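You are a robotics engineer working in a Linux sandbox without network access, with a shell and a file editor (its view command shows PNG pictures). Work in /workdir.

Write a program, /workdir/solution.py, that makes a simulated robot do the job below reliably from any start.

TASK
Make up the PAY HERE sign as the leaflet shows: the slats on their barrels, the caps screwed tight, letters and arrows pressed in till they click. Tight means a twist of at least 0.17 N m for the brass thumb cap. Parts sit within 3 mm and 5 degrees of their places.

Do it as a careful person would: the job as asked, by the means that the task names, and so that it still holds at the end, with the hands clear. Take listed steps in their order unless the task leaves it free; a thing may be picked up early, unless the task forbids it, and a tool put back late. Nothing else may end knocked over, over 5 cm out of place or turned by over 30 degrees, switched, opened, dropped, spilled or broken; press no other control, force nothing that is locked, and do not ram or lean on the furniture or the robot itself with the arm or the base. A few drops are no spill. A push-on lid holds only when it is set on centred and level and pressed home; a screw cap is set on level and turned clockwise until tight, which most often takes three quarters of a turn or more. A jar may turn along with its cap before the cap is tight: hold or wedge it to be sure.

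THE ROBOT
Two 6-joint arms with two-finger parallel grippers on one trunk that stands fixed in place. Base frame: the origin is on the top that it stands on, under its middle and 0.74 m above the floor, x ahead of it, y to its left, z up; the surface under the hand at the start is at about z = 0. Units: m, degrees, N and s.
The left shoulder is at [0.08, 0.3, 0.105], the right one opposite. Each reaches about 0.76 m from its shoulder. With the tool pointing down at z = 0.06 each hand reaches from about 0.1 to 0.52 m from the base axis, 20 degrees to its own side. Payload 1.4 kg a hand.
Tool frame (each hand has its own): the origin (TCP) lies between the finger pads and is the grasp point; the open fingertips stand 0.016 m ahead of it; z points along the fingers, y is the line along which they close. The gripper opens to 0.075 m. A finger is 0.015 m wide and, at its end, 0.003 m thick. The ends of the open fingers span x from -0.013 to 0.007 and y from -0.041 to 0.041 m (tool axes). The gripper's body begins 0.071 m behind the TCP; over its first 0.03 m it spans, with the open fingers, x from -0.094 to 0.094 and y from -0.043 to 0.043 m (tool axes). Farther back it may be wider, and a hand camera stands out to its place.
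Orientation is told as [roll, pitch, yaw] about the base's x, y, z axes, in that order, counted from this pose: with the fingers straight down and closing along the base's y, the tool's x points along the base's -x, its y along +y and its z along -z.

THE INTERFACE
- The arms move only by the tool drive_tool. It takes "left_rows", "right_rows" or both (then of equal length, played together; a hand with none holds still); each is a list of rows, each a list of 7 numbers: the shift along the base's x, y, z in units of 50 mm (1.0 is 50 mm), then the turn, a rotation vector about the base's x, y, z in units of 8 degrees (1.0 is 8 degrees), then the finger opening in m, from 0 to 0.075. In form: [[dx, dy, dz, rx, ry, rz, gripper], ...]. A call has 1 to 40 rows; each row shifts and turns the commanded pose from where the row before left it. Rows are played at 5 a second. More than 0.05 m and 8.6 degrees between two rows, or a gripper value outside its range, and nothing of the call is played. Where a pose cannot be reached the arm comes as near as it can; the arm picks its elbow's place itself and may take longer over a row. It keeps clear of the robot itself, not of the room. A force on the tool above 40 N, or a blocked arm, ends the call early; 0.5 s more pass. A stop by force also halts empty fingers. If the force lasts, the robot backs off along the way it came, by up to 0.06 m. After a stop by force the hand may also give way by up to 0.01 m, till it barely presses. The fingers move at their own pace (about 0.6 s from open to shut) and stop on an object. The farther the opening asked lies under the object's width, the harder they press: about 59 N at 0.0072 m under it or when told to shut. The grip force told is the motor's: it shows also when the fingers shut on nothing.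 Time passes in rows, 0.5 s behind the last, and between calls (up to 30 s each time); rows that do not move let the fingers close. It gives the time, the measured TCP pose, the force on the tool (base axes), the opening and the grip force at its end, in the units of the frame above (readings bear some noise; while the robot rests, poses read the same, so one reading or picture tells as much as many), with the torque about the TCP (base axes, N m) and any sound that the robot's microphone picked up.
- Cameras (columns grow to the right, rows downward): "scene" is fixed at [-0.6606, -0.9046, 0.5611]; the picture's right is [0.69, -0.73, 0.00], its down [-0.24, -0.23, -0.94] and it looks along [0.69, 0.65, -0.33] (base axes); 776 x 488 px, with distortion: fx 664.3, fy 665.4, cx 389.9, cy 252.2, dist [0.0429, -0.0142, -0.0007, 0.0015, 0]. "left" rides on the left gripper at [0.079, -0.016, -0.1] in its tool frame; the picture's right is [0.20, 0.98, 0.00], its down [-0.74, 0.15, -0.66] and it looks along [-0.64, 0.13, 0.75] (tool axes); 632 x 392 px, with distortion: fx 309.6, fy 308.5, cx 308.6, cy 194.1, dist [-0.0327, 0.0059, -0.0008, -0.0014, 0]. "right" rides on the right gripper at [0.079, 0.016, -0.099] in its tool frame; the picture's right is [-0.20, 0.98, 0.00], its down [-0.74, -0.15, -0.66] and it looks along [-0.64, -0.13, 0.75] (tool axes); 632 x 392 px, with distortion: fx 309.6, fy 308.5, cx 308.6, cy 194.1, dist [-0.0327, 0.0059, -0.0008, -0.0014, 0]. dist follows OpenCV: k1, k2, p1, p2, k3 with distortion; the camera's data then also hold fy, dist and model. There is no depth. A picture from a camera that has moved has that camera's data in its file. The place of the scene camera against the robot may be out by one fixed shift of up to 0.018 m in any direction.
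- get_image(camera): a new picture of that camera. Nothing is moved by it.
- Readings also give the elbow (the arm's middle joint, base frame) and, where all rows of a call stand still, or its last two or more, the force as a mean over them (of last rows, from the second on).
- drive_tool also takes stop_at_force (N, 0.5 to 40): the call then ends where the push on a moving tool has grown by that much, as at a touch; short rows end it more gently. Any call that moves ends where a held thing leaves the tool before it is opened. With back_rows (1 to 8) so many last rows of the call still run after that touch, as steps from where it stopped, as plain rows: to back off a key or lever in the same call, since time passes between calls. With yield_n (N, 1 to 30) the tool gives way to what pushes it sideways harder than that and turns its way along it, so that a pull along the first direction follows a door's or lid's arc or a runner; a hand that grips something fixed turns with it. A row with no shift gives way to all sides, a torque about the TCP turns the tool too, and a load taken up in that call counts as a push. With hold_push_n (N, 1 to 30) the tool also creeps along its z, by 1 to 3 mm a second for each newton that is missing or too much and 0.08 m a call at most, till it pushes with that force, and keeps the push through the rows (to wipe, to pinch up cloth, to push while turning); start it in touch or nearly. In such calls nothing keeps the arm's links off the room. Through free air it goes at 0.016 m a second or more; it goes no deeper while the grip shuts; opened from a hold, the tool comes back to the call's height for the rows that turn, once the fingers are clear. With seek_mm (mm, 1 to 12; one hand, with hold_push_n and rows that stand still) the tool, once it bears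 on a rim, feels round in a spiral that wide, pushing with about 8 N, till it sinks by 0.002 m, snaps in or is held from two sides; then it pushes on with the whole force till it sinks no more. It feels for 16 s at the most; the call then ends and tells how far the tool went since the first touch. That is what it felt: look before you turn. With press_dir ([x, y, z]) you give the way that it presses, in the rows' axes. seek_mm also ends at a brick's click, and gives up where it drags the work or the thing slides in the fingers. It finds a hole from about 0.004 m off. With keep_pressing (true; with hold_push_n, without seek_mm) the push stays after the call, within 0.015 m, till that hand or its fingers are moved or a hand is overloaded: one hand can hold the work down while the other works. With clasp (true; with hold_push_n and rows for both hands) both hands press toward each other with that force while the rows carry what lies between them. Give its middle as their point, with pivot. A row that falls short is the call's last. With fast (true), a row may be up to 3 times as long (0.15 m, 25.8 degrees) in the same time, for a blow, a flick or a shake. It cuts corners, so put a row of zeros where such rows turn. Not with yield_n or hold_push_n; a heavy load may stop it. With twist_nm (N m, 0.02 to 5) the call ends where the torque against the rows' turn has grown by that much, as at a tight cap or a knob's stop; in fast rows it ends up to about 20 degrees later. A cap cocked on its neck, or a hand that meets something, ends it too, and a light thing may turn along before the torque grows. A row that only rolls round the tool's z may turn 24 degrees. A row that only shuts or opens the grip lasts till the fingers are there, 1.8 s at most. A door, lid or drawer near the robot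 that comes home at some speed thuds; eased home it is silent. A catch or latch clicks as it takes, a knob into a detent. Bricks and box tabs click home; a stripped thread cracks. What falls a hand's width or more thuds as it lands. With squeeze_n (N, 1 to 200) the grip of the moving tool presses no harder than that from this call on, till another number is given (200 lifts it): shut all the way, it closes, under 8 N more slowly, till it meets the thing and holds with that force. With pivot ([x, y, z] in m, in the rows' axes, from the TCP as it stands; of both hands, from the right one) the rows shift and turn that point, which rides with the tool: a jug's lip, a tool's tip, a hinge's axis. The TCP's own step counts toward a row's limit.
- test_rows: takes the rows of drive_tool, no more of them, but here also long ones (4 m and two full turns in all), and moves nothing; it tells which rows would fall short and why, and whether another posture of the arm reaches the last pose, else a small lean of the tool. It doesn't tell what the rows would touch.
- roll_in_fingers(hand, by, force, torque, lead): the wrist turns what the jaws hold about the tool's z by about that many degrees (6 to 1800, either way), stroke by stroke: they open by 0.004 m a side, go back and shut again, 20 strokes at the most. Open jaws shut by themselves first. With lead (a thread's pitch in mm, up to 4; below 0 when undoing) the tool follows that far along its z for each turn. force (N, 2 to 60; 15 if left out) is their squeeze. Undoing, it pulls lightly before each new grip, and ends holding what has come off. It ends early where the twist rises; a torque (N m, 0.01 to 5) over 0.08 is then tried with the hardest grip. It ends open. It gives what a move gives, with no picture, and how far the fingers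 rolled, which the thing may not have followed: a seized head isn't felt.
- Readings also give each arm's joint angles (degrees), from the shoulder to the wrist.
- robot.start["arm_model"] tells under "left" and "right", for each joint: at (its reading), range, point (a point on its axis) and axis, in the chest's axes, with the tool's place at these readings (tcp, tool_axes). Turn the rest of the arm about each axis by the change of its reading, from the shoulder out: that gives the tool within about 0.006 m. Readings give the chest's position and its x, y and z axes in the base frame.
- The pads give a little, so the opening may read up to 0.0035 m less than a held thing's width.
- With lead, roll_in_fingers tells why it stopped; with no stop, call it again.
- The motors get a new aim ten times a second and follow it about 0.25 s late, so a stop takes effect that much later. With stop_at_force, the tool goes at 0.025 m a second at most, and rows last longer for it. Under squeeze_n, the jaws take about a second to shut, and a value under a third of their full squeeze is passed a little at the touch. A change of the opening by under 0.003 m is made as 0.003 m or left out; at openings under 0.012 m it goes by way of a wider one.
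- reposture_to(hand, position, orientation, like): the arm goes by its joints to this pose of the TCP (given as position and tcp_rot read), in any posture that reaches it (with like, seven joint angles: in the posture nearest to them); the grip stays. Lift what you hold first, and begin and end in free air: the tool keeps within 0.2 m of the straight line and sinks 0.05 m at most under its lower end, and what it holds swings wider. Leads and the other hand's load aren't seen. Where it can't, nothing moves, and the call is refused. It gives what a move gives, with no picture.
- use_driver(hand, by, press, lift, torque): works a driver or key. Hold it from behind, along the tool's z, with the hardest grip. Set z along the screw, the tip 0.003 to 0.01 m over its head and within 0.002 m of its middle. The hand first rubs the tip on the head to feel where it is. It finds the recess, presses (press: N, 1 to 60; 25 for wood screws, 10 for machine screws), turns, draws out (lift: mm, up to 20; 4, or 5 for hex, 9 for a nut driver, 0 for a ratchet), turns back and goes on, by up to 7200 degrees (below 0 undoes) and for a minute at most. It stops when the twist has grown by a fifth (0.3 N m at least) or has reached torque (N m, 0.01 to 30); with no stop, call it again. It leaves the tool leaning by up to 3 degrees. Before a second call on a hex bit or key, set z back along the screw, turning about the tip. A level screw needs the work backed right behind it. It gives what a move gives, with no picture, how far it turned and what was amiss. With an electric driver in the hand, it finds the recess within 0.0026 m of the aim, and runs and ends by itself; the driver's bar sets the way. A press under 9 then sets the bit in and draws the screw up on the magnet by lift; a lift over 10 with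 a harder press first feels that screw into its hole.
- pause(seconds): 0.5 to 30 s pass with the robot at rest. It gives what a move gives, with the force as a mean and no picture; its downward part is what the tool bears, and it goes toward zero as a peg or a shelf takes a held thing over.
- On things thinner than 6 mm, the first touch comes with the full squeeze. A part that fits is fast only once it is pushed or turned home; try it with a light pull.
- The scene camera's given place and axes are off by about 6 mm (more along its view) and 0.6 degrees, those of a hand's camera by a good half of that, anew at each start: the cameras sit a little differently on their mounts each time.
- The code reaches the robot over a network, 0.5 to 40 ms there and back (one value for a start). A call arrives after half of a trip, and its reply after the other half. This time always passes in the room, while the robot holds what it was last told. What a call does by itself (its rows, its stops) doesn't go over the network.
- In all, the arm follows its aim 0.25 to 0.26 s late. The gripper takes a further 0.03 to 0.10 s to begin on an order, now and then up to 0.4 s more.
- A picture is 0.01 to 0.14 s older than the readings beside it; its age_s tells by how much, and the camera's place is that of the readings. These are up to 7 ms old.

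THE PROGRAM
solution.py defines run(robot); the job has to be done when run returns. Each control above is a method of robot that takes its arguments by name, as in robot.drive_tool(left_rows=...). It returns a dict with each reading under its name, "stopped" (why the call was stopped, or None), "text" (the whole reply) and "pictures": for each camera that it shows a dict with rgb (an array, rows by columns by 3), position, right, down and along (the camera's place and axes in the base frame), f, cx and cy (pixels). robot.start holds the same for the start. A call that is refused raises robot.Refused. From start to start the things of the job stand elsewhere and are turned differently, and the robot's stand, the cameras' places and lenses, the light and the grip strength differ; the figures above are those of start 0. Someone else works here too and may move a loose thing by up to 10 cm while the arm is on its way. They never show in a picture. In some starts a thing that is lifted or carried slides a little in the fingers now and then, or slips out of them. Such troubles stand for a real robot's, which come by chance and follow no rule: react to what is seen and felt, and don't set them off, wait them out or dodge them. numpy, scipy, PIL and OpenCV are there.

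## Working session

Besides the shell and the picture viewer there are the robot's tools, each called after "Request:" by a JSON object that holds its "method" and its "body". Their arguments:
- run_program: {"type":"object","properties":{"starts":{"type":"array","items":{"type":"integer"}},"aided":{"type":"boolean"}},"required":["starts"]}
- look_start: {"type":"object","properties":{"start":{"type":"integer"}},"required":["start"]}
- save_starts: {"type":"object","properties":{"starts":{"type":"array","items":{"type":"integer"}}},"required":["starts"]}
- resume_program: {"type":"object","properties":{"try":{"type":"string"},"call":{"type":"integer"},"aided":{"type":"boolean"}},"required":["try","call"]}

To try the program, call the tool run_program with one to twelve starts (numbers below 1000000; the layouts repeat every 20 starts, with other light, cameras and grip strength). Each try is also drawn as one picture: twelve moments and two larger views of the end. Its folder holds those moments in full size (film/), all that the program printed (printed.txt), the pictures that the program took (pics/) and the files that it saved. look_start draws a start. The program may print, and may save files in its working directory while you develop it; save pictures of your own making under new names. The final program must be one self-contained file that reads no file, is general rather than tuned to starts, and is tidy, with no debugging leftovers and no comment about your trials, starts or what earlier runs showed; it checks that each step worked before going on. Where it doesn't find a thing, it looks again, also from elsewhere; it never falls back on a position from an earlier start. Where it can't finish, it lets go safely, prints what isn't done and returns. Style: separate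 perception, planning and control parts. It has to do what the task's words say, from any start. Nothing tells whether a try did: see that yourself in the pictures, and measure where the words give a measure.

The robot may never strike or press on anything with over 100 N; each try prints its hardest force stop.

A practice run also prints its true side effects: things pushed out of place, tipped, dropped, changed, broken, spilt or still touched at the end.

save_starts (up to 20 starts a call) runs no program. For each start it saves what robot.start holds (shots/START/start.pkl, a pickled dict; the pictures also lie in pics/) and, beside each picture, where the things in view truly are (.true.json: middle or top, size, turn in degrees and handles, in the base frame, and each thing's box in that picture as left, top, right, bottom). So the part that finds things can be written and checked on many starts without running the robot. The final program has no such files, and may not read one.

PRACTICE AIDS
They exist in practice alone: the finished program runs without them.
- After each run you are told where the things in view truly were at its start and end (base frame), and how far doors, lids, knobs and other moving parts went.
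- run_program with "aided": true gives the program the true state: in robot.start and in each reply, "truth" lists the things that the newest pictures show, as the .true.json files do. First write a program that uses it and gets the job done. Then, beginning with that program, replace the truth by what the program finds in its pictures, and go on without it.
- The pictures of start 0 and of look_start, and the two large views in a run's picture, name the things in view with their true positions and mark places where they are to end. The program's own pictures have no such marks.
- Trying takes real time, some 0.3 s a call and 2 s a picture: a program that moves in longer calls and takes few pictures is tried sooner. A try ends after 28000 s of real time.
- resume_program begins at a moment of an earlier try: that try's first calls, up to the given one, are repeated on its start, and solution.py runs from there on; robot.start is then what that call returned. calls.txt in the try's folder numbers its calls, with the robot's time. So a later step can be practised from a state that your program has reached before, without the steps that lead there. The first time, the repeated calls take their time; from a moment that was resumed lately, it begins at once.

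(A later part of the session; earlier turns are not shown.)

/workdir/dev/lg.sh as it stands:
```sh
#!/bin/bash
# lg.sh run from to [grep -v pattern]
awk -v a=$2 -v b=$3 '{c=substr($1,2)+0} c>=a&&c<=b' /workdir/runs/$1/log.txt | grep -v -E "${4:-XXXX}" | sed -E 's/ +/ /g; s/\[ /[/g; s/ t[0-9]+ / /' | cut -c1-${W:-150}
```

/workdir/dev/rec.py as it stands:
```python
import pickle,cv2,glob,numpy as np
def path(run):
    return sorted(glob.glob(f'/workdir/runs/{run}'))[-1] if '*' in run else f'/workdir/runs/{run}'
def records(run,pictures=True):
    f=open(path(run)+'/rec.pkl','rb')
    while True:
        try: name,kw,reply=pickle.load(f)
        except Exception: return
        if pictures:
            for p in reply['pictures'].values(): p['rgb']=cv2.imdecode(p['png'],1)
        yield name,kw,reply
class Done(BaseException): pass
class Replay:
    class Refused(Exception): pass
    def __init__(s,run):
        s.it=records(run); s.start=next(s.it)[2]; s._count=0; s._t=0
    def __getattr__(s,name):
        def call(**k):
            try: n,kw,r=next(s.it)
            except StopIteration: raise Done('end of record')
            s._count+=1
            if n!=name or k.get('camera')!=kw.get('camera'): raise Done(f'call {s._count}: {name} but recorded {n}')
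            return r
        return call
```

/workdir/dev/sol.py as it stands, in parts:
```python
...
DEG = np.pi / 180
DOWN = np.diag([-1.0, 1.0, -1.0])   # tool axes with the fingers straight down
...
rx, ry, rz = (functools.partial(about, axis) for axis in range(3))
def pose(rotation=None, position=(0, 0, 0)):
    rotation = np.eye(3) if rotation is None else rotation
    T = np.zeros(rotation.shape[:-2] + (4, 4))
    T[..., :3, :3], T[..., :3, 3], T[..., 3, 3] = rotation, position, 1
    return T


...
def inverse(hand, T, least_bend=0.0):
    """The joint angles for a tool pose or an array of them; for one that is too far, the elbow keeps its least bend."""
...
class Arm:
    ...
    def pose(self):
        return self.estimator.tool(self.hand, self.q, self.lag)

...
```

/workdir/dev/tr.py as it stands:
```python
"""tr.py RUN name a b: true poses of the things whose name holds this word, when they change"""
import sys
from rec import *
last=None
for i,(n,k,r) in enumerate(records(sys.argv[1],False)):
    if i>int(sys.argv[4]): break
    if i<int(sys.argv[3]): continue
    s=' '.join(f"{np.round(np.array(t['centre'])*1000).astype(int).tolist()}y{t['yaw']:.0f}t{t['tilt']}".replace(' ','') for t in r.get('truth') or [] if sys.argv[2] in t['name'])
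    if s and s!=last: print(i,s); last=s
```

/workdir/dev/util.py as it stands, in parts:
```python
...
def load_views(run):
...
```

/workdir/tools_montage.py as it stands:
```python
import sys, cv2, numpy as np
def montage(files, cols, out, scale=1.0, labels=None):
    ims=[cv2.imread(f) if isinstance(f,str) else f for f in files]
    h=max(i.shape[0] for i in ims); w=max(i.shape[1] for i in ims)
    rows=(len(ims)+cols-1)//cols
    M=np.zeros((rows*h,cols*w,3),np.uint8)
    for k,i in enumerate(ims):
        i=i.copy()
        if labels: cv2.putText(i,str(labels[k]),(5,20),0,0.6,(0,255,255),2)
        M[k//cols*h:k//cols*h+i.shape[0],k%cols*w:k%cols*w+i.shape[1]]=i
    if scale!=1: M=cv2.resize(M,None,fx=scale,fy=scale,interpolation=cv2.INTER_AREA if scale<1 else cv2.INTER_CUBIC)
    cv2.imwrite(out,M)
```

Request:
{"method": "run_program", "body": {"starts": [40,41,42,43,44,45,46,47,48,49,55,58], "aided": true}}

```text
start 40: the program ran to its end; ended at 1765 s after 1163 calls; force stops 0; side effects: none; picture: runs/020_start40/film.png
truly, at the start (base frame, m): brass barrel middle [0.587, -0.324, 0.01], turned 155.0 degrees; brass barrel middle [0.485, -0.378, 0.01], turned -89.0 degrees; brass barrel middle [0.129, -0.099, 0.01], turned -27.0 degrees; brass barrel middle [0.446, -0.152, 0.01], turned -164.0 degrees; oak slat middle [0.377, 0.172, 0.006], turned -4.0 degrees; walnut slat middle [0.312, -0.312, 0.006], turned 4.0 degrees; brass thumb cap middle [0.633, -0.293, 0.007], turned 58.0 degrees; brass thumb cap middle [0.283, -0.411, 0.007], turned 156.0 degrees; brass thumb cap middle [0.238, -0.433, 0.007], turned 83.0 degrees; brass thumb cap middle [0.535, -0.41, 0.007], turned 57.0 degrees; red arrow middle [0.429,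 0.457, 0.01], turned 159.0 degrees; y-shaped letter middle [0.512, 0.379, 0.009], turned -151.0 degrees; red arrow middle [0.088, 0.039, 0.01], turned -44.0 degrees; h-shaped letter middle [0.47, 0.053, 0.01], turned -80.0 degrees; e-shaped letter middle [0.338, 0.495, 0.01], turned -153.0 degrees; r-shaped letter middle [0.178, 0.351, 0.01], turned 178.0 degrees
truly, at the end (base frame, m): brass barrel middle [0.276, 0.086, 0.028], turned 129.0 degrees; brass barrel middle [0.351, -0.186, 0.028], turned -166.0 degrees; oak slat middle [0.352, -0.05, 0.044], turned -90.0 degrees; walnut slat middle [0.276, -0.05, 0.044], turned -90.0 degrees; brass thumb cap middle [0.352, 0.085, 0.057], turned 24.0 degrees; brass thumb cap middle [0.275, -0.186, 0.057], turned -11.0 degrees; brass thumb cap middle [0.351, -0.187, 0.057], turned 167.0 degrees; brass thumb cap middle [0.276, 0.086, 0.057], turned 104.0 degrees; red arrow middle [0.353, 0.046, 0.052], turned -90.0 degrees; p-shaped letter middle [0.352, -0.002, 0.052], turned -90.0 degrees; a-shaped letter middle [0.352, -0.05, 0.052], turned -90.0 degrees; y-shaped letter middle [0.352, -0.098, 0.052], turned -90.0 degrees; red arrow middle [0.351, -0.146, 0.052], turned -90.0 degrees; h-shaped letter middle [0.277, 0.022, 0.052], turned -90.0 degrees; e-shaped letter middle [0.276, -0.122, 0.052], turned -90.0 degrees; r-shaped letter middle [0.276, -0.075, 0.052], turned -90.0 degrees
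The sign is made up.

start 41: the program ran to its end; ended at 1459 s after 889 calls; force stops 0; side effects: none; picture: runs/020_start41/film.png
truly, at the start (base frame, m): brass barrel middle [0.113, -0.059, 0.01], turned 168.0 degrees; brass barrel middle [0.277, -0.19, 0.01], turned -115.0 degrees; brass barrel middle [0.193, -0.24, 0.01], turned 97.0 degrees; brass barrel middle [0.394, -0.251, 0.01], turned -77.0 degrees; oak slat middle [0.366, 0.385, 0.006], turned 2.0 degrees; walnut slat middle [0.362, -0.076, 0.006], turned 1.0 degrees; brass thumb cap middle [0.46, -0.142, 0.007], turned 5.0 degrees; brass thumb cap middle [0.136, -0.119, 0.007], turned -164.0 degrees; brass thumb cap middle [0.444, 0.111, 0.007], turned -130.0 degrees; brass thumb cap middle [0.085, 0.064, 0.007], turned 13.0 degrees; red arrow middle [0.313, 0.678, 0.01], turned -111.0 degrees; p-shaped letter middle [0.534, 0.661, 0.01], turned 67.0 degrees; a-shaped letter middle [0.504, 0.557, 0.009], turned 38.0 degrees; y-shaped letter middle [0.42, 0.466, 0.014], turned -90.0 degrees; red arrow middle [0.167, 0.448, 0.01], turned -124.0 degrees; h-shaped letter middle [0.146, 0.652, 0.01], turned -157.0 degrees
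truly, at the end (base frame, m): brass barrel middle [0.277, 0.287, 0.028], turned 67.0 degrees; brass barrel middle [0.353, 0.286, 0.028], turned 8.0 degrees; oak slat middle [0.352, 0.15, 0.044], turned -91.0 degrees; walnut slat middle [0.276, 0.15, 0.044], turned -91.0 degrees; brass thumb cap middle [0.351, 0.014, 0.057], turned 168.0 degrees; brass thumb cap middle [0.275, 0.014, 0.057], turned -167.0 degrees; brass thumb cap middle [0.353, 0.286, 0.057], turned -134.0 degrees; brass thumb cap middle [0.277, 0.286, 0.057], turned 55.0 degrees; red arrow middle [0.351, 0.054, 0.052], turned -91.0 degrees; p-shaped letter middle [0.352, 0.198, 0.052], turned -90.0 degrees; a-shaped letter middle [0.352, 0.15, 0.052], turned -91.0 degrees; y-shaped letter middle [0.351, 0.102, 0.052], turned -90.0 degrees; red arrow middle [0.352, 0.246, 0.052], turned -91.0 degrees; h-shaped letter middle [0.277, 0.222, 0.052], turned -91.0 degrees; e-shaped letter middle [0.277, 0.174, 0.052], turned -90.0 degrees; r-shaped letter middle [0.276, 0.126, 0.052], turned -91.0 degrees
The sign is made up.

start 42: the program ran to its end; ended at 1858 s after 1166 calls; force stops 0; side effects: none; picture: runs/020_start42/film.png
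truly, at the start (base frame, m): brass barrel middle [0.438, 0.135, 0.01], turned 119.0 degrees; brass barrel middle [0.432, 0.04, 0.01], turned -41.0 degrees; brass barrel middle [0.203, -0.229, 0.01], turned 12.0 degrees; oak slat middle [0.369, 0.386, 0.006], turned 0.0 degrees; walnut slat middle [0.376, -0.108, 0.006], turned -3.0 degrees; brass thumb cap middle [0.463, -0.223, 0.007], turned 18.0 degrees; brass thumb cap middle [0.346, -0.19, 0.007], turned -46.0 degrees; brass thumb cap middle [0.445, -0.31, 0.007], turned 112.0 degrees; brass thumb cap middle [0.195, -0.038, 0.007], turned -26.0 degrees; red arrow middle [0.121, 0.377, 0.01], turned -157.0 degrees; p-shaped letter middle [0.507, 0.623, 0.01], turned -63.0 degrees; a-shaped letter middle [0.145, 0.641, 0.009], turned -175.0 degrees; red arrow middle [0.44, 0.697, 0.01], turned 170.0 degrees; e-shaped letter middle [0.42, 0.526, 0.014], turned -90.0 degrees; e-shaped letter middle [0.533, 0.517, 0.01], turned 34.0 degrees; letter holder middle [0.345, 0.526, 0.006], turned -90.0 degrees
truly, at the end (base frame, m): oak slat middle [0.35, 0.147, 0.044], turned -90.0 degrees; walnut slat middle [0.274, 0.148, 0.044], turned -90.0 degrees; brass thumb cap middle [0.274, 0.284, 0.057], turned 44.0 degrees; brass thumb cap middle [0.35, 0.012, 0.057], turned -55.0 degrees; brass thumb cap middle [0.35, 0.284, 0.057], turned 153.0 degrees; brass thumb cap middle [0.274, 0.012, 0.057], turned -25.0 degrees; red arrow middle [0.35, 0.051, 0.052], turned -90.0 degrees; p-shaped letter middle [0.35, 0.196, 0.052], turned -90.0 degrees; a-shaped letter middle [0.35, 0.147, 0.052], turned -90.0 degrees; y-shaped letter middle [0.35, 0.099, 0.052], turned -90.0 degrees; red arrow middle [0.351, 0.243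, 0.052], turned -91.0 degrees; h-shaped letter middle [0.275, 0.22, 0.052], turned -90.0 degrees; e-shaped letter middle [0.274, 0.172, 0.052], turned -90.0 degrees; r-shaped letter middle [0.274, 0.124, 0.052], turned -90.0 degrees; e-shaped letter middle [0.274, 0.076, 0.052], turned -90.0 degrees; letter holder middle [0.344, 0.526, 0.006], turned -90.0 degrees
The sign is made up.

start 43: the program ran to its end; ended at 1679 s after 965 calls; force stops 0; side effects: none; picture: runs/020_start43/film.png
truly, at the start (base frame, m): brass barrel middle [0.424, -0.597, 0.01], turned -21.0 degrees; brass barrel middle [0.307, -0.386, 0.01], turned 33.0 degrees; brass barrel middle [0.436, -0.215, 0.01], turned 102.0 degrees; brass barrel middle [0.454, -0.27, 0.01], turned 92.0 degrees; oak slat middle [0.323, 0.115, 0.006], turned 0.0 degrees; walnut slat middle [0.33, -0.326, 0.006], turned 0.0 degrees; brass thumb cap middle [0.181, -0.411, 0.007], turned -40.0 degrees; brass thumb cap middle [0.428, -0.427, 0.007], turned 112.0 degrees; brass thumb cap middle [0.032, -0.464, 0.007], turned -164.0 degrees; brass thumb cap middle [0.141, -0.273, 0.007], turned 173.0 degrees; red arrow middle [0.127, 0.066, 0.01], turned -5.0 degrees; p-shaped letter middle [0.363, 0.346, 0.014], turned -88.0 degrees; a-shaped letter middle [0.46, 0.234, 0.009], turned -160.0 degrees; y-shaped letter middle [0.334, 0.418, 0.009], turned -160.0 degrees; red arrow middle [0.464, 0.32, 0.01], turned -140.0 degrees; h-shaped letter middle [0.131, 0.215, 0.01], turned 58.0 degrees
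truly, at the end (base frame, m): brass barrel middle [0.304, 0.035, 0.028], turned -71.0 degrees; brass barrel middle [0.231, -0.238, 0.028], turned 135.0 degrees; brass barrel middle [0.306, -0.237, 0.028], turned 72.0 degrees; brass barrel middle [0.228, 0.035, 0.028], turned 152.0 degrees; oak slat middle [0.306, -0.101, 0.044], turned -90.0 degrees; walnut slat middle [0.23, -0.102, 0.044], turned -90.0 degrees; brass thumb cap middle [0.23, -0.238, 0.057], turned 106.0 degrees; brass thumb cap middle [0.306, -0.237, 0.057], turned -91.0 degrees; brass thumb cap middle [0.228, 0.034, 0.057], turned 71.0 degrees; brass thumb cap middle [0.304, 0.035, 0.057], turned 84.0 degrees; red arrow middle [0.305, -0.005, 0.052], turned -90.0 degrees; p-shaped letter middle [0.305, -0.052, 0.052], turned -89.0 degrees; a-shaped letter middle [0.306, -0.101, 0.052], turned -90.0 degrees; y-shaped letter middle [0.306, -0.149, 0.052], turned -90.0 degrees; red arrow middle [0.306, -0.197, 0.052], turned -89.0 degrees; h-shaped letter middle [0.229, -0.03, 0.052], turned 91.0 degrees
The sign is made up.

start 44: the program ran to its end; ended at 2138 s after 1257 calls; force stops 0; side effects: none; picture: runs/020_start44/film.png
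truly, at the start (base frame, m): brass barrel middle [0.44, -0.314, 0.01], turned -87.0 degrees; brass barrel middle [0.452, -0.012, 0.01], turned -14.0 degrees; brass barrel middle [0.39, -0.209, 0.01], turned 1.0 degrees; brass barrel middle [0.302, -0.142, 0.01], turned 109.0 degrees; oak slat middle [0.328, 0.423, 0.006], turned 0.0 degrees; walnut slat middle [0.241, -0.049, 0.006], turned 174.0 degrees; brass thumb cap middle [0.317, -0.301, 0.007], turned -65.0 degrees; brass thumb cap middle [0.424, 0.107, 0.007], turned 80.0 degrees; brass thumb cap middle [0.493, -0.081, 0.007], turned 120.0 degrees; red arrow middle [0.481, 0.615, 0.01], turned -179.0 degrees; p-shaped letter middle [0.392, 0.341, 0.01], turned 15.0 degrees; a-shaped letter middle [0.124, 0.589, 0.009], turned 171.0 degrees; y-shaped letter middle [0.207, 0.72, 0.009], turned -45.0 degrees; red arrow middle [0.554, 0.448, 0.01], turned -172.0 degrees; h-shaped letter middle [0.399, 0.23, 0.01], turned -102.0 degrees; e-shaped letter middle [0.355, 0.698, 0.01], turned -89.0 degrees
truly, at the end (base frame, m): brass barrel middle [0.23, 0.335, 0.028], turned -114.0 degrees; brass barrel middle [0.306, 0.334, 0.028], turned 81.0 degrees; oak slat middle [0.305, 0.199, 0.044], turned -91.0 degrees; walnut slat middle [0.229, 0.2, 0.044], turned -91.0 degrees; brass thumb cap middle [0.227, 0.063, 0.057], turned -102.0 degrees; brass thumb cap middle [0.303, 0.063, 0.057], turned 145.0 degrees; brass thumb cap middle [0.229, 0.335, 0.057], turned 106.0 degrees; red arrow middle [0.306, 0.295, 0.052], turned -91.0 degrees; p-shaped letter middle [0.305, 0.247, 0.052], turned -90.0 degrees; a-shaped letter middle [0.305, 0.199, 0.052], turned -90.0 degrees; y-shaped letter middle [0.304,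 0.151, 0.052], turned -90.0 degrees; red arrow middle [0.304, 0.103, 0.052], turned -90.0 degrees; h-shaped letter middle [0.23, 0.272, 0.052], turned -91.0 degrees; e-shaped letter middle [0.228, 0.128, 0.052], turned -90.0 degrees; r-shaped letter middle [0.229, 0.175, 0.052], turned -90.0 degrees; e-shaped letter middle [0.229, 0.224, 0.052], turned -91.0 degrees
The sign is made up.

start 45: the program ran to its end; ended at 1510 s after 906 calls; force stops 0; side effects: none; picture: runs/020_start45/film.png
truly, at the start (base frame, m): brass barrel middle [0.478, 0.215, 0.01], turned -85.0 degrees; brass barrel middle [0.463, 0.112, 0.01], turned 127.0 degrees; brass barrel middle [0.397, -0.173, 0.01], turned 76.0 degrees; brass barrel middle [0.441, 0.057, 0.01], turned 116.0 degrees; oak slat middle [0.38, 0.376, 0.006], turned 0.0 degrees; walnut slat middle [0.339, -0.078, 0.006], turned 1.0 degrees; brass thumb cap middle [0.159, 0.112, 0.007], turned 63.0 degrees; brass thumb cap middle [0.116, -0.176, 0.007], turned 90.0 degrees; brass thumb cap middle [0.52, -0.181, 0.007], turned -41.0 degrees; brass thumb cap middle [0.494, 0.039, 0.007], turned 92.0 degrees; red arrow middle [0.414, 0.659, 0.01], turned -155.0 degrees; p-shaped letter middle [0.162, 0.564, 0.01], turned -142.0 degrees; a-shaped letter middle [0.27, 0.526, 0.014], turned -90.0 degrees; y-shaped letter middle [0.505, 0.449, 0.009], turned -150.0 degrees; red arrow middle [0.27, 0.586, 0.014], turned -90.0 degrees; h-shaped letter middle [0.458, 0.273, 0.01], turned 4.0 degrees
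truly, at the end (base frame, m): brass barrel middle [0.277, 0.285, 0.028], turned -25.0 degrees; brass barrel middle [0.277, 0.013, 0.028], turned 111.0 degrees; brass barrel middle [0.352, 0.013, 0.028], turned 97.0 degrees; oak slat middle [0.353, 0.149, 0.044], turned -90.0 degrees; walnut slat middle [0.276, 0.149, 0.044], turned -90.0 degrees; brass thumb cap middle [0.276, 0.285, 0.057], turned 125.0 degrees; brass thumb cap middle [0.276, 0.013, 0.057], turned 170.0 degrees; brass thumb cap middle [0.352, 0.013, 0.057], turned -75.0 degrees; brass thumb cap middle [0.352, 0.285, 0.057], turned 62.0 degrees; red arrow middle [0.353, 0.053, 0.052], turned -90.0 degrees; p-shaped letter middle [0.353, 0.197, 0.052], turned -89.0 degrees; a-shaped letter middle [0.353, 0.149, 0.052], turned -90.0 degrees; y-shaped letter middle [0.353, 0.101, 0.052], turned -90.0 degrees; red arrow middle [0.353, 0.245, 0.052], turned -90.0 degrees; h-shaped letter middle [0.276, 0.221, 0.052], turned -91.0 degrees; e-shaped letter middle [0.276, 0.077, 0.052], turned -90.0 degrees
The sign is made up.

start 46: the program ran to its end; ended at 1684 s after 1081 calls; force stops 0; side effects: none; picture: runs/020_start46/film.png
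truly, at the start (base frame, m): brass barrel middle [0.245, -0.358, 0.01], turned 83.0 degrees; brass barrel middle [0.297, -0.353, 0.01], turned 47.0 degrees; brass barrel middle [0.344, -0.499, 0.01], turned -40.0 degrees; brass barrel middle [0.353, -0.422, 0.01], turned -120.0 degrees; oak slat middle [0.38, 0.176, 0.006], turned 0.0 degrees; walnut slat middle [0.275, -0.274, 0.006], turned 178.0 degrees; brass thumb cap middle [0.626, -0.301, 0.007], turned -9.0 degrees; brass thumb cap middle [0.442, -0.367, 0.007], turned -174.0 degrees; brass thumb cap middle [0.294, -0.536, 0.007], turned -106.0 degrees; brass thumb cap middle [0.466, -0.101, 0.007], turned 51.0 degrees; red arrow middle [0.145, 0.257, 0.01], turned -52.0 degrees; a-shaped letter middle [0.131, 0.082, 0.009], turned -25.0 degrees; y-shaped letter middle [0.335, 0.45, 0.009], turned 81.0 degrees; red arrow middle [0.186, 0.346, 0.01], turned 112.0 degrees; h-shaped letter middle [0.494, 0.283, 0.01], turned -2.0 degrees; e-shaped letter middle [0.42, 0.326, 0.014], turned -90.0 degrees
truly, at the end (base frame, m): brass barrel middle [0.279, 0.087, 0.028], turned -54.0 degrees; oak slat middle [0.354, -0.05, 0.044], turned -91.0 degrees; walnut slat middle [0.278, -0.049, 0.044], turned -90.0 degrees; brass thumb cap middle [0.355, 0.086, 0.057], turned -74.0 degrees; brass thumb cap middle [0.277, -0.186, 0.057], turned 121.0 degrees; brass thumb cap middle [0.279, 0.086, 0.057], turned -24.0 degrees; brass thumb cap middle [0.353, -0.186, 0.057], turned 145.0 degrees; red arrow middle [0.353, -0.146, 0.052], turned -91.0 degrees; p-shaped letter middle [0.355, -0.002, 0.052], turned -90.0 degrees; a-shaped letter middle [0.354, -0.05, 0.052], turned -90.0 degrees; y-shaped letter middle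 [0.354, -0.098, 0.052], turned -91.0 degrees; red arrow middle [0.355, 0.046, 0.052], turned -90.0 degrees; h-shaped letter middle [0.279, 0.023, 0.052], turned 89.0 degrees; e-shaped letter middle [0.279, -0.025, 0.052], turned -90.0 degrees; r-shaped letter middle [0.278, -0.074, 0.052], turned -90.0 degrees; e-shaped letter middle [0.278, -0.121, 0.052], turned -90.0 degrees
The sign is made up.

start 47: the program ran to its end; ended at 1461 s after 878 calls; force stops 0; side effects: none; picture: runs/020_start47/film.png
truly, at the start (base frame, m): brass barrel middle [0.37, -0.22, 0.01], turned -154.0 degrees; brass barrel middle [0.121, -0.17, 0.01], turned -167.0 degrees; brass barrel middle [0.458, 0.032, 0.01], turned 120.0 degrees; brass barrel middle [0.18, -0.015, 0.01], turned 20.0 degrees; oak slat middle [0.364, 0.384, 0.006], turned -179.0 degrees; walnut slat middle [0.399, -0.065, 0.006], turned -1.0 degrees; brass thumb cap middle [0.193, -0.149, 0.007], turned 82.0 degrees; brass thumb cap middle [0.47, -0.198, 0.007], turned 58.0 degrees; brass thumb cap middle [0.354, -0.359, 0.007], turned -83.0 degrees; red arrow middle [0.468, 0.212, 0.01], turned -78.0 degrees; p-shaped letter middle [0.541, 0.578, 0.01], turned 170.0 degrees; a-shaped letter middle [0.146, 0.16, 0.009], turned -118.0 degrees; y-shaped letter middle [0.42, 0.466, 0.014], turned -90.0 degrees; red arrow middle [0.115, 0.489, 0.01], turned 159.0 degrees; h-shaped letter middle [0.27, 0.466, 0.014], turned -90.0 degrees; e-shaped letter middle [0.488, 0.299, 0.01], turned 108.0 degrees
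truly, at the end (base frame, m): brass barrel middle [0.354, 0.014, 0.028], turned 104.0 degrees; brass barrel middle [0.277, 0.014, 0.028], turned 41.0 degrees; oak slat middle [0.353, 0.15, 0.044], turned -90.0 degrees; walnut slat middle [0.277, 0.15, 0.044], turned -90.0 degrees; brass thumb cap middle [0.278, 0.014, 0.057], turned 29.0 degrees; brass thumb cap middle [0.276, 0.286, 0.057], turned 94.0 degrees; brass thumb cap middle [0.354, 0.014, 0.057], turned 13.0 degrees; brass thumb cap middle [0.352, 0.286, 0.057], turned 136.0 degrees; red arrow middle [0.353, 0.246, 0.052], turned -89.0 degrees; p-shaped letter middle [0.353, 0.199, 0.052], turned -89.0 degrees; a-shaped letter middle [0.353, 0.15, 0.052], turned -90.0 degrees; y-shaped letter middle [0.354, 0.102, 0.052], turned -89.0 degrees; red arrow middle [0.354, 0.054, 0.052], turned -89.0 degrees; h-shaped letter middle [0.277, 0.222, 0.052], turned -90.0 degrees; e-shaped letter middle [0.277, 0.174, 0.052], turned -89.0 degrees; r-shaped letter middle [0.277, 0.126, 0.052], turned -90.0 degrees
The sign is made up.

start 48: the program ran to its end; ended at 1865 s after 1241 calls; force stops 0; side effects: none; picture: runs/020_start48/film.png
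truly, at the start (base frame, m): brass barrel middle [0.28, -0.354, 0.01], turned -130.0 degrees; brass barrel middle [0.228, -0.339, 0.01], turned 135.0 degrees; brass barrel middle [0.153, -0.095, 0.01], turned 143.0 degrees; oak slat middle [0.38, 0.176, 0.006], turned 0.0 degrees; walnut slat middle [0.355, -0.271, 0.006], turned 3.0 degrees; brass thumb cap middle [0.155, -0.153, 0.007], turned -119.0 degrees; brass thumb cap middle [0.31, -0.564, 0.007], turned 104.0 degrees; brass thumb cap middle [0.361, -0.415, 0.007], turned -18.0 degrees; brass thumb cap middle [0.494, -0.069, 0.007], turned 83.0 degrees; red arrow middle [0.124, 0.029, 0.01], turned -153.0 degrees; p-shaped letter middle [0.448, 0.483, 0.01], turned -95.0 degrees; a-shaped letter middle [0.534, 0.284, 0.009], turned 95.0 degrees; y-shaped letter middle [0.425, 0.287, 0.014], turned -92.0 degrees; red arrow middle [0.136, 0.362, 0.01], turned -178.0 degrees; h-shaped letter middle [0.491, 0.034, 0.01], turned 34.0 degrees; e-shaped letter middle [0.536, 0.433, 0.01], turned 135.0 degrees
truly, at the end (base frame, m): brass barrel middle [0.353, 0.085, 0.028], turned 119.0 degrees; brass barrel middle [0.277, 0.085, 0.028], turned -9.0 degrees; oak slat middle [0.353, -0.05, 0.044], turned -90.0 degrees; walnut slat middle [0.277, -0.052, 0.044], turned -90.0 degrees; brass thumb cap middle [0.278, -0.187, 0.057], turned -76.0 degrees; brass thumb cap middle [0.277, 0.085, 0.057], turned 174.0 degrees; brass thumb cap middle [0.354, -0.187, 0.057], turned -82.0 degrees; brass thumb cap middle [0.353, 0.085, 0.057], turned 105.0 degrees; red arrow middle [0.353, -0.146, 0.052], turned -91.0 degrees; p-shaped letter middle [0.353, -0.002, 0.052], turned -89.0 degrees; a-shaped letter middle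 [0.353, -0.05, 0.052], turned -90.0 degrees; y-shaped letter middle [0.353, -0.098, 0.052], turned -90.0 degrees; red arrow middle [0.353, 0.046, 0.052], turned -90.0 degrees; h-shaped letter middle [0.277, 0.02, 0.052], turned 90.0 degrees; e-shaped letter middle [0.277, -0.028, 0.052], turned -90.0 degrees; r-shaped letter middle [0.277, -0.076, 0.052], turned -90.0 degrees
The sign is made up.

start 49: the program ran to its end; ended at 1836 s after 1115 calls; force stops 0; side effects: none; picture: runs/020_start49/film.png
truly, at the start (base frame, m): brass barrel middle [0.285, -0.127, 0.01], turned -62.0 degrees; brass barrel middle [0.354, -0.293, 0.01], turned 119.0 degrees; oak slat middle [0.33, 0.426, 0.006], turned 0.0 degrees; walnut slat middle [0.32, -0.021, 0.006], turned 1.0 degrees; brass thumb cap middle [0.142, -0.219, 0.007], turned 110.0 degrees; brass thumb cap middle [0.472, -0.15, 0.007], turned -159.0 degrees; brass thumb cap middle [0.386, -0.084, 0.007], turned -78.0 degrees; brass thumb cap middle [0.428, 0.178, 0.007], turned 50.0 degrees; red arrow middle [0.295, 0.516, 0.014], turned -90.0 degrees; p-shaped letter middle [0.484, 0.511, 0.01], turned -107.0 degrees; a-shaped letter middle [0.049, 0.685, 0.009], turned 16.0 degrees; y-shaped letter middle [0.421, 0.286, 0.009], turned 4.0 degrees; red arrow middle [0.13, 0.451, 0.01], turned 150.0 degrees; h-shaped letter middle [0.056, 0.429, 0.01], turned 21.0 degrees; e-shaped letter middle [0.44, 0.668, 0.01], turned -1.0 degrees; r-shaped letter middle [0.303, 0.736, 0.01], turned 35.0 degrees
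truly, at the end (base frame, m): brass barrel middle [0.228, 0.333, 0.028], turned 157.0 degrees; brass barrel middle [0.304, 0.333, 0.028], turned 8.0 degrees; oak slat middle [0.302, 0.198, 0.044], turned -90.0 degrees; walnut slat middle [0.227, 0.198, 0.044], turned -90.0 degrees; brass thumb cap middle [0.302, 0.061, 0.057], turned 67.0 degrees; brass thumb cap middle [0.226, 0.061, 0.057], turned 89.0 degrees; brass thumb cap middle [0.303, 0.333, 0.057], turned 42.0 degrees; red arrow middle [0.303, 0.294, 0.052], turned -90.0 degrees; a-shaped letter middle [0.302, 0.198, 0.052], turned -90.0 degrees; y-shaped letter middle [0.302, 0.15, 0.052], turned -90.0 degrees; red arrow middle [0.302, 0.102, 0.052], turned -90.0 degrees; h-shaped letter middle [0.228, 0.27, 0.052], turned -90.0 degrees; e-shaped letter middle [0.227, 0.126, 0.052], turned -90.0 degrees; r-shaped letter middle [0.227, 0.173, 0.052], turned -90.0 degrees; e-shaped letter middle [0.227, 0.222, 0.052], turned -90.0 degrees; letter holder middle [0.295, 0.576, 0.006], turned -90.0 degrees
The sign is made up.

start 55: the program ran to its end; ended at 1699 s after 1074 calls; force stops 0; side effects: none; picture: runs/020_start55/film.png
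truly, at the start (base frame, m): brass barrel middle [0.421, 0.131, 0.01], turned 81.0 degrees; brass barrel middle [0.024, -0.13, 0.01], turned -177.0 degrees; brass barrel middle [0.507, -0.064, 0.01], turned 105.0 degrees; brass barrel middle [0.319, -0.252, 0.01], turned 120.0 degrees; oak slat middle [0.279, 0.437, 0.006], turned -3.0 degrees; walnut slat middle [0.315, -0.053, 0.006], turned 5.0 degrees; brass thumb cap middle [0.107, 0.008, 0.007], turned -79.0 degrees; brass thumb cap middle [0.407, -0.234, 0.007], turned -124.0 degrees; brass thumb cap middle [0.356, -0.339, 0.007], turned 115.0 degrees; brass thumb cap middle [0.343, -0.174, 0.007], turned 22.0 degrees; red arrow middle [0.295, 0.516, 0.014], turned -90.0 degrees; p-shaped letter middle [0.37, 0.636, 0.014], turned -90.0 degrees; a-shaped letter middle [0.587, 0.481, 0.009], turned -107.0 degrees; y-shaped letter middle [0.37, 0.516, 0.014], turned -90.0 degrees; red arrow middle [0.468, 0.646, 0.01], turned -89.0 degrees; h-shaped letter middle [0.36, 0.713, 0.01], turned 7.0 degrees
truly, at the end (base frame, m): brass barrel middle [0.301, 0.063, 0.028], turned -145.0 degrees; brass barrel middle [0.225, 0.063, 0.028], turned -141.0 degrees; oak slat middle [0.302, 0.199, 0.044], turned -90.0 degrees; walnut slat middle [0.226, 0.199, 0.044], turned -90.0 degrees; brass thumb cap middle [0.224, 0.063, 0.057], turned -5.0 degrees; brass thumb cap middle [0.302, 0.334, 0.057], turned 10.0 degrees; brass thumb cap middle [0.226, 0.335, 0.057], turned -33.0 degrees; brass thumb cap middle [0.3, 0.062, 0.057], turned -122.0 degrees; red arrow middle [0.303, 0.295, 0.052], turned -90.0 degrees; p-shaped letter middle [0.302, 0.247, 0.052], turned -90.0 degrees; a-shaped letter middle [0.302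, 0.199, 0.052], turned -91.0 degrees; y-shaped letter middle [0.302, 0.151, 0.052], turned -90.0 degrees; red arrow middle [0.301, 0.103, 0.052], turned -90.0 degrees; h-shaped letter middle [0.226, 0.271, 0.052], turned -90.0 degrees; e-shaped letter middle [0.225, 0.127, 0.052], turned -90.0 degrees; r-shaped letter middle [0.226, 0.175, 0.052], turned -90.0 degrees
The sign is made up.

start 58: the program ran to its end; ended at 1510 s after 920 calls; force stops 0; side effects: none; picture: runs/020_start58/film.png
truly, at the start (base frame, m): brass barrel middle [0.441, 0.17, 0.01], turned 21.0 degrees; brass barrel middle [0.531, -0.174, 0.01], turned -90.0 degrees; brass barrel middle [0.251, -0.308, 0.01], turned -31.0 degrees; brass barrel middle [0.406, -0.223, 0.01], turned 13.0 degrees; oak slat middle [0.38, 0.376, 0.006], turned 0.0 degrees; walnut slat middle [0.332, -0.06, 0.006], turned 0.0 degrees; brass thumb cap middle [0.49, -0.121, 0.007], turned 116.0 degrees; brass thumb cap middle [0.166, -0.16, 0.007], turned -23.0 degrees; brass thumb cap middle [0.451, 0.095, 0.007], turned 138.0 degrees; red arrow middle [0.36, 0.462, 0.014], turned -89.0 degrees; p-shaped letter middle [0.522, 0.579, 0.01], turned -59.0 degrees; a-shaped letter middle [0.597, 0.421, 0.009], turned 92.0 degrees; y-shaped letter middle [0.248, 0.672, 0.009], turned -64.0 degrees; red arrow middle [0.181, 0.282, 0.01], turned -153.0 degrees; h-shaped letter middle [0.153, 0.498, 0.01], turned -140.0 degrees; e-shaped letter middle [0.434, 0.523, 0.014], turned -89.0 degrees
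truly, at the end (base frame, m): brass barrel middle [0.277, 0.013, 0.028], turned -39.0 degrees; brass barrel middle [0.352, 0.013, 0.028], turned -152.0 degrees; oak slat middle [0.35, 0.149, 0.044], turned -90.0 degrees; walnut slat middle [0.275, 0.148, 0.044], turned -90.0 degrees; brass thumb cap middle [0.352, 0.013, 0.057], turned -95.0 degrees; brass thumb cap middle [0.276, 0.013, 0.057], turned -152.0 degrees; brass thumb cap middle [0.273, 0.285, 0.057], turned -25.0 degrees; brass thumb cap middle [0.349, 0.285, 0.057], turned -24.0 degrees; red arrow middle [0.35, 0.245, 0.052], turned -90.0 degrees; p-shaped letter middle [0.35, 0.197, 0.052], turned -89.0 degrees; a-shaped letter middle [0.35, 0.149, 0.052], turned -89.0 degrees; y-shaped letter middle [0.351, 0.101, 0.052], turned -90.0 degrees; red arrow middle [0.351, 0.053, 0.052], turned -90.0 degrees; h-shaped letter middle [0.275, 0.22, 0.052], turned 90.0 degrees; e-shaped letter middle [0.276, 0.076, 0.052], turned -89.0 degrees; r-shaped letter middle [0.275, 0.124, 0.052], turned -90.0 degrees
The sign is made up.
```

```bash
cd /workdir; cp solution.py tmp/sol_020.py; rm -rf tmp/src_020; cp -r src tmp/src_020; cd dev; for s in 40 41 42 43 44 45 46 47 48 49 55 58; do echo "== $s: $(grep -c PLAN ../runs/020_start$s/log.txt) plans; $(grep -E 'SETBACK' ../runs/020_start$s/log.txt | sed -E 's/ t[0-9]+ SETBACK//' | tr '\n' ';' | cut -c1-700)"; done
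```

```text
== 40: 24 plans; 
== 41: 21 plans; c706 the P is not where it was;
== 42: 26 plans; c130 the barrel is not where it was;c891 the arrow is not where it was;
== 43: 27 plans; c642 something is in the way;c848 something is in the way;c872 the E is not where it was;
== 44: 28 plans; c630 something is in the way;c672 the part slipped out of the fingers;c1124 the R is not where it was;
== 45: 23 plans; c469 the part slipped out of the fingers;
== 46: 24 plans; c224 the cap is not where it was;c883 the arrow does not go into its holes;
== 47: 22 plans; 
== 48: 31 plans; c159 the oak is not where it was;c163 the oak is not where it was;c882 something is in the way;c1155 something is in the way;c1165 something is in the way;c1178 something is in the way;
== 49: 23 plans; c1076 the E is not where it was;
== 55: 26 plans; c165 something is in the way;
== 58: 24 plans; c81 the barrel is not where it was;
```

```bash
cd /workdir/dev; for x in "43 630 646" "43 838 850" "44 618 634" "48 872 884" "48 1144 1200" "55 152 168" "46 850 905"; do set -- $x; echo "== $1"; W=170 ./lg.sh 020_start$1 $2 $3 'feel|hover|track|near|measured|in_fingers|route|turned|twist|SEARCH' | head -24; done
```

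```text
== 43
c633 PLAN arrow [463.3 320.7 19.7] slot 14 left cost 10.61 STAGED tilt 0.00 w 12.40 
c642 stalled [0.9 -0.5 5.5 0.4 0.4 0. ] [-1.2 0.4 5.1]
c642 SETBACK something is in the way
c644 PLAN A [460.4 237. 18.5] slot 12 left cost 11.17 STAGED tilt 0.00 w 36.70 ROUGH
== 43
c839 PLAN E [473.7 405.7 19.7] slot 18 left cost 10.69 STAGED tilt 0.00 w 25.80 
c848 stalled [0.3 0.3 6. -0.2 0.2 -0. ] [-0.3 1. 4.6]
c848 SETBACK something is in the way
c850 PLAN E [476.3 405. 20.3] slot 18 left cost 11.52 STAGED tilt 10.00 w 44.00 
== 44
c622 PLAN cap [483.7 -78.8 14.6] slot 8 right cost 12.19 STAGED tilt 0.00 w 25.00 ROUGH
c630 SETBACK something is in the way
c633 PLAN cap [485. -81. 14.8] slot 8 right cost 12.19 STAGED tilt 0.00 w 25.00 ROUGH
== 48
c875 PLAN Y [195.7 139.2 17.6] slot 13 right cost 0.99 final tilt 0.00 w 44.00 
c882 SETBACK something is in the way
== 48
c1146 PLAN E [630. 240.3 19.3] slot 18 left cost 19.68 STAGED tilt 30.00 w 25.80 
c1155 stalled [6. 3. 4.5 -0.3 0.9 -0.1] [-0.3 -2.4 3.5]
c1155 SETBACK something is in the way
c1157 PLAN E [636.2 239. 18. ] slot 18 left cost 24.67 STAGED tilt 30.00 w 25.80 
c1165 SETBACK something is in the way
c1168 PLAN E [635.8 240.3 18.4] slot 18 left cost 29.69 STAGED tilt 30.00 w 25.80 
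c1178 stalled [5.8 2.8 2.6 -0.5 0.9 -0.1] [-1.8 -2.5 4.5]
c1178 SETBACK something is in the way
c1181 PLAN E [635.3 239.8 18.8] slot 18 left cost 34.68 STAGED tilt 30.00 w 25.80 
c1191 at grasp [3. -1.9 2.6 0.5 0.6 -0.1] F [-5.7 -2.6 -0.1]
c1192 gripped 24.10 of 25.80 [4.6 5.8 2.2 -0.1 1. -0.4] F [-2. -0.9 0.6]
c1194 set down at [188.2 81.1 20. -0. 0. 150. ]
c1198 down [0. 0.2 3.9 0.2 0.1 0.4] F [1.2 1. 7.8]
== 55
c155 PLAN barrel [509.6 -65.1 20. ] slot 0 right cost 12.57 STAGED tilt 0.00 w 20.00 ROUGH
c165 stalled [0.7 0.2 6.9 0.4 0.1 -0.1] [-4.4 -1. 2.3]
c165 SETBACK something is in the way
c167 PLAN barrel [511.4 -66.8 20.3] slot 0 right cost 13.08 STAGED tilt 0.00 w 20.00 ROUGH
== 46
c857 at grasp [0.1 0.4 -0.2 0.2 0.1 0.1] F [-0.2 -0.3 1.1]
c858 gripped 10.90 of 12.40 [0.1 0.8 -0.1 0.1 0.1 0. ] F [0.5 0.4 1.2]
c871 height [0.1 -0.3 4.9 -0. 0. -0.4] [4.9 4.9] F [0.6 -0.2 1.5]
c872 height [0.2 -0.5 4.9 0.1 0.1 -0.1] [4.9 4.9] F [-1.1 -0.7 0.8]
c873 height [-0.3 -1.5 4.7 -0.1 0.3 0.2] [4.6 4.7] F [-1.2 1.2 0.8]
c874 height [-0.4 -1.5 4.6 0.1 0.4 0.2] [4.6 4.6] F [3.2 0.7 5.3]
c877 height [-0.7 -2.3 4.7 -0.2 0.4 -0. ] [4.6 4.7] F [1. 0.6 4.9]
c880 height [-0.9 -2.4 4.6 -0.1 0.6 0.2] [4.6 4.6] F [1.9 1.2 5.2]
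c883 height [0.4 -1. 4.7 0.4 0.2 0.3] [4.8 4.6] F [2. 0.9 5.8]
c883 SETBACK the arrow does not go into its holes
c885 set down at [129.9 60. 20. 0. 0. -90. ]
c890 down [-0.2 -0.2 -1.8 -0.1 0.2 -0. ] F [0.2 -0.1 0.1]
c894 PLAN arrow [129.6 60. 19.5] slot 14 right cost 1.14 final tilt 0.00 w 44.00 
c904 at grasp [0.3 -0. 0.4 -0.2 -0.1 0.1] F [-1.1 0. -0.1]
c905 gripped 42.80 of 44.00 [0.1 0.3 0.3 -0.2 0.2 0.1] F [-0.1 0.3 1. ]
```

```bash
cd /workdir/dev; python3 tr.py 020_start46 arrow 855 890 | cut -c1-200 | head -20; W=170 ./lg.sh 020_start46 858 872 'track|near|measured|route' | head -20; cat > t27.py <<'E'
from util import *
for a in sys.argv[1:]:
    run,cs=a.split(':'); cs=[int(c) for c in cs.split(',')]
    for i,(n,k,r) in enumerate(records(run,False)):
        if i in cs and n=='drive_tool':
            h='left' if 'left_rows' in k else 'right'; a,b,c=np.array(r[h+'_tcp_rot'])*DEG; T=pose(rz(c)@ry(b)@rx(a)@DOWN,r[h+'_position']); q=inverse(h,T)
            print(run[-2:],i,h[0],'q',np.round(q/DEG),'F',r[h+'_ft_force'],'M',r[h+'_moment'],'tcp',np.round(T[:3,3]*1000),'z',T[:3,2],'x',T[:3,0],'d',np.round(np.sum(k[h+'_rows'],axis=0)[:3]*50))
E
python3 t27.py 020_start43:639,640,641,642,846,847,848 020_start55:163,164,165 020_start44:628,629,630 020_start48:880,881,882
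```

```text
855 [150,117,10]y-120t0 [355,46,52]y-90t0
859 [149,116,28]y-120t1 [355,46,52]y-90t0
861 [350,-146,92]y-90t2 [355,46,52]y-90t0
863 [353,-145,68]y-90t2 [355,46,52]y-90t0
864 [352,-145,64]y-90t2 [355,46,52]y-90t0
865 [351,-144,65]y-90t2 [355,46,52]y-90t0
867 [350,-144,65]y-90t1 [355,46,52]y-90t0
868 [351,-146,68]y-90t1 [355,46,52]y-90t0
869 [351,-146,67]y-90t1 [355,46,52]y-90t0
871 [350,-146,60]y-90t1 [355,46,52]y-90t0
873 [348,-144,60]y-89t1 [355,46,52]y-90t0
876 [348,-145,60]y-90t1 [355,46,52]y-90t0
879 [348,-145,60]y-90t2 [355,46,52]y-90t0
882 [349,-146,60]y-89t1 [355,46,52]y-90t0
884 [347,-146,71]y-89t1 [355,46,52]y-90t0
885 [348,-146,101]y-89t1 [355,46,52]y-90t0
886 [125,57,37]y-89t1 [355,46,52]y-90t0
888 [127,59,18]y-89t2 [355,46,52]y-90t0
889 [127,58,17]y-89t2 [355,46,52]y-90t0
890 [127,58,11]y-90t2 [355,46,52]y-90t0
c858 gripped 10.90 of 12.40 [0.1 0.8 -0.1 0.1 0.1 0. ] F [0.5 0.4 1.2]
c860 in_fingers arrow (0.85, 6) (0.88, 1) [0. -0.2 -0.3 -0.1 -0.2 -0.3]
c860 feel arrow [-0.4 -0.1 0.1 0.8 -0.2 0.5] w 10.90
c862 in_fingers arrow (0.82, 6) (0.79, 5) [0. -0.3 0.4 0.7 1.1 0.3]
c862 feel arrow [0.2 -0.3 0.2 -0.2 0.9 -0.2] w 10.90
c862 hover [0.5 -1.2 26.6 -0.6 0.3 0.2]
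c866 in_fingers arrow (0.94, 13) None None
c866 feel arrow [-0.9 0.6 0.6 -0.1 -0.9 0. ] w 10.90
c866 hover [-2.1 0.6 -1.3 0.9 -0.2 -0.1]
c870 in_fingers arrow (0.91, 14) (0.94, 2) [-1.2 -0.2 2. 0.2 -0.7 0.1]
c870 feel arrow [-0. -0. 0.1 0. 0.1 0.2] w 10.90
c870 hover [-0.5 0. 0.9 -0. 0. -0.4]
c871 height [0.1 -0.3 4.9 -0. 0. -0.4] [4.9 4.9] F [0.6 -0.2 1.5]
c872 height [0.2 -0.5 4.9 0.1 0.1 -0.1] [4.9 4.9] F [-1.1 -0.7 0.8]
43 639 l q [-3. 40. 70. 70. -0. 48.] F [-1.7, -0.5, -0.8] M [0.02, 0.01, -0.04] tcp [471. 312.  40.] z [ 0.   -0.01 -1.  ] x [-0.64  0.77 -0.01] d [ 1. -0.  1.]
43 640 l q [-3. 40. 70. 70. -1. 48.] F [0.9, -0.3, -0.4] M [-0.01, -0.01, 0.01] tcp [472. 312.  40.] z [ 0.01 -0.01 -1.  ] x [-0.64  0.77 -0.01] d [0. 1. 1.]
43 641 l q [-2. 40. 72. 67. -1. 48.] F [1.7, 1.3, 3.7] M [-0.11, -0.28, -0.05] tcp [472. 313.  32.] z [ 0.01 -0.01 -1.  ] x [-0.64  0.77 -0.01] d [ -1.   1. -15.]
43 642 l q [-3. 39. 73. 67. -0. 48.] F [-1.2, 0.4, 5.1] M [-0.13, -0.43, -0.07] tcp [472. 313.  31.] z [ 0.01 -0.01 -1.  ] x [-0.64  0.77 -0.02] d [-0.  0. -6.]
43 846 l q [ 17.  44.  62.  71.  -0. -31.] F [1.9, -0.8, -0.6] M [-0.01, 0.0, -0.02] tcp [478. 406.  42.] z [ 0.05  0.01 -1.  ] x [-0.66 -0.75 -0.04] d [-0. -0.  1.]
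43 847 l q [ 17.  44.  64.  69.   0. -31.] F [2.8, 1.0, 3.4] M [0.08, -0.23, 0.04] tcp [478. 407.  34.] z [ 0.05  0.02 -1.  ] x [-0.66 -0.75 -0.04] d [  0.  -0. -15.]
43 848 l q [ 17.  44.  64.  69.   0. -31.] F [-0.3, 1.0, 4.6] M [0.04, -0.36, 0.0] tcp [478. 406.  33.] z [ 0.05  0.02 -1.  ] x [-0.66 -0.75 -0.04] d [-0. -0. -7.]
55 163 r q [22. 54. 47. 73.  4. 76.] F [0.8, -0.1, 1.1] M [0.0, 0.02, -0.01] tcp [506. -67.  38.] z [ 0.08  0.1  -0.99] x [-0.59  0.81  0.03] d [-0. -1. -1.]
55 164 r q [21. 52. 51. 69.  4. 76.] F [1.1, 0.0, 2.2] M [-0.16, -0.06, -0.03] tcp [506. -68.  30.] z [ 0.09  0.1  -0.99] x [-0.59  0.81  0.03] d [  0.  -0. -15.]
55 165 r q [21. 53. 51. 69.  4. 76.] F [-4.4, -1.0, 2.3] M [-0.2, -0.19, -0.11] tcp [506. -68.  29.] z [ 0.09  0.1  -0.99] x [-0.59  0.81  0.03] d [ 1.  1. -7.]
44 628 r q [22. 42. 68. 61. -0. 89.] F [0.9, -0.1, 0.1] M [-0.03, -0.03, 0.01] tcp [491. -79.  37.] z [ 0.14  0.05 -0.99] x [-0.38  0.92 -0.01] d [-0.  1.  1.]
44 629 r q [22. 42. 68. 62. -0. 89.] F [-0.2, -0.4, -0.1] M [0.0, -0.02, -0.03] tcp [491. -79.  38.] z [ 0.14  0.05 -0.99] x [-0.38  0.92 -0.01] d [-0.  0.  1.]
44 630 r q [22. 42. 70. 59. -0. 89.] F [3.8, 1.9, 4.2] M [-0.24, -0.11, 0.0] tcp [495. -75.  34.] z [ 0.17  0.07 -0.98] x [-0.39  0.92 -0.  ] d [  0.   0. -16.]
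48 881 r q [60. 38. 78. 63. 17. 91.] F [-0.8, -0.1, 0.1] M [-0.06, -0.03, -0.03] tcp [196. 121.  39.] z [-0.24  0.16 -0.96] x [-0.82  0.49  0.29] d [-1. -2. -5.]
48 882 r q [60. 38. 79. 61. 17. 91.] F [-0.6, -0.6, 5.6] M [-0.22, -0.63, -0.19] tcp [196. 121.  30.] z [-0.24  0.16 -0.96] x [-0.82  0.49  0.29] d [  0.   1. -17.]
```

```bash
cd /workdir/dev; python3 showc.py 2 1.0 2 020_start43:635,843 020_start55:157 020_start44:624; grep -o -h -E '"name": "[^"]*"' ../shots/*/pics/*.true.json | sort | uniq -c
```

```text
no picture 020_start55 157
no picture 020_start44 624
     54 "name": "a-shaped letter"
    231 "name": "brass barrel"
    234 "name": "brass thumb cap"
     27 "name": "e-shaped letter"
     60 "name": "h-shaped letter"
     60 "name": "oak slat"
     57 "name": "p-shaped letter"
      6 "name": "r-shaped letter"
    117 "name": "red arrow"
     60 "name": "walnut slat"
     54 "name": "y-shaped letter"
```

View /workdir/tmp/a.png

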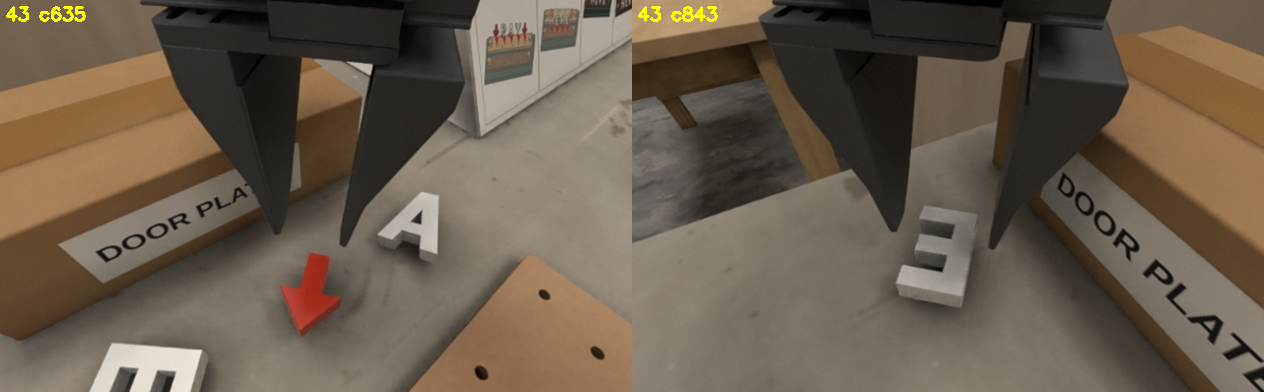

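```bash
cd /workdir/dev; python3 - <<'E'
import cv2,sys,numpy as np
sys.path.insert(0,'/workdir')
from tools_montage import montage
ims=[]
for s in (3,15):
    im=cv2.imread(f'../shots/{s}/pics/000_scene.png'); ims.append(cv2.resize(im[100:300,200:700],None,fx=2.2,fy=2.2,interpolation=cv2.INTER_CUBIC))
cv2.imwrite('../tmp/a.png',np.vstack(ims))
E
python3 - <<'E'
import sys; sys.path.insert(0,'/workdir/dev')
from util import *
for s in (3,15):
    V=load_views(f'{"007" if s<10 else "011"}_start{s}')
    ims=[v.rgb[::-1,::-1,::-1] for v in V if v.hand=='right'][1:4:1]+[v.rgb[::-1,::-1,::-1] for v in V if v.hand=='left'][1:4]
    cv2.imwrite(f'/workdir/tmp/b{s}.png',cv2.resize(np.vstack([np.hstack(ims[:3]),np.hstack(ims[3:])]),None,fx=.8,fy=.8,interpolation=cv2.INTER_AREA))
E
```

```text
(no output)
```

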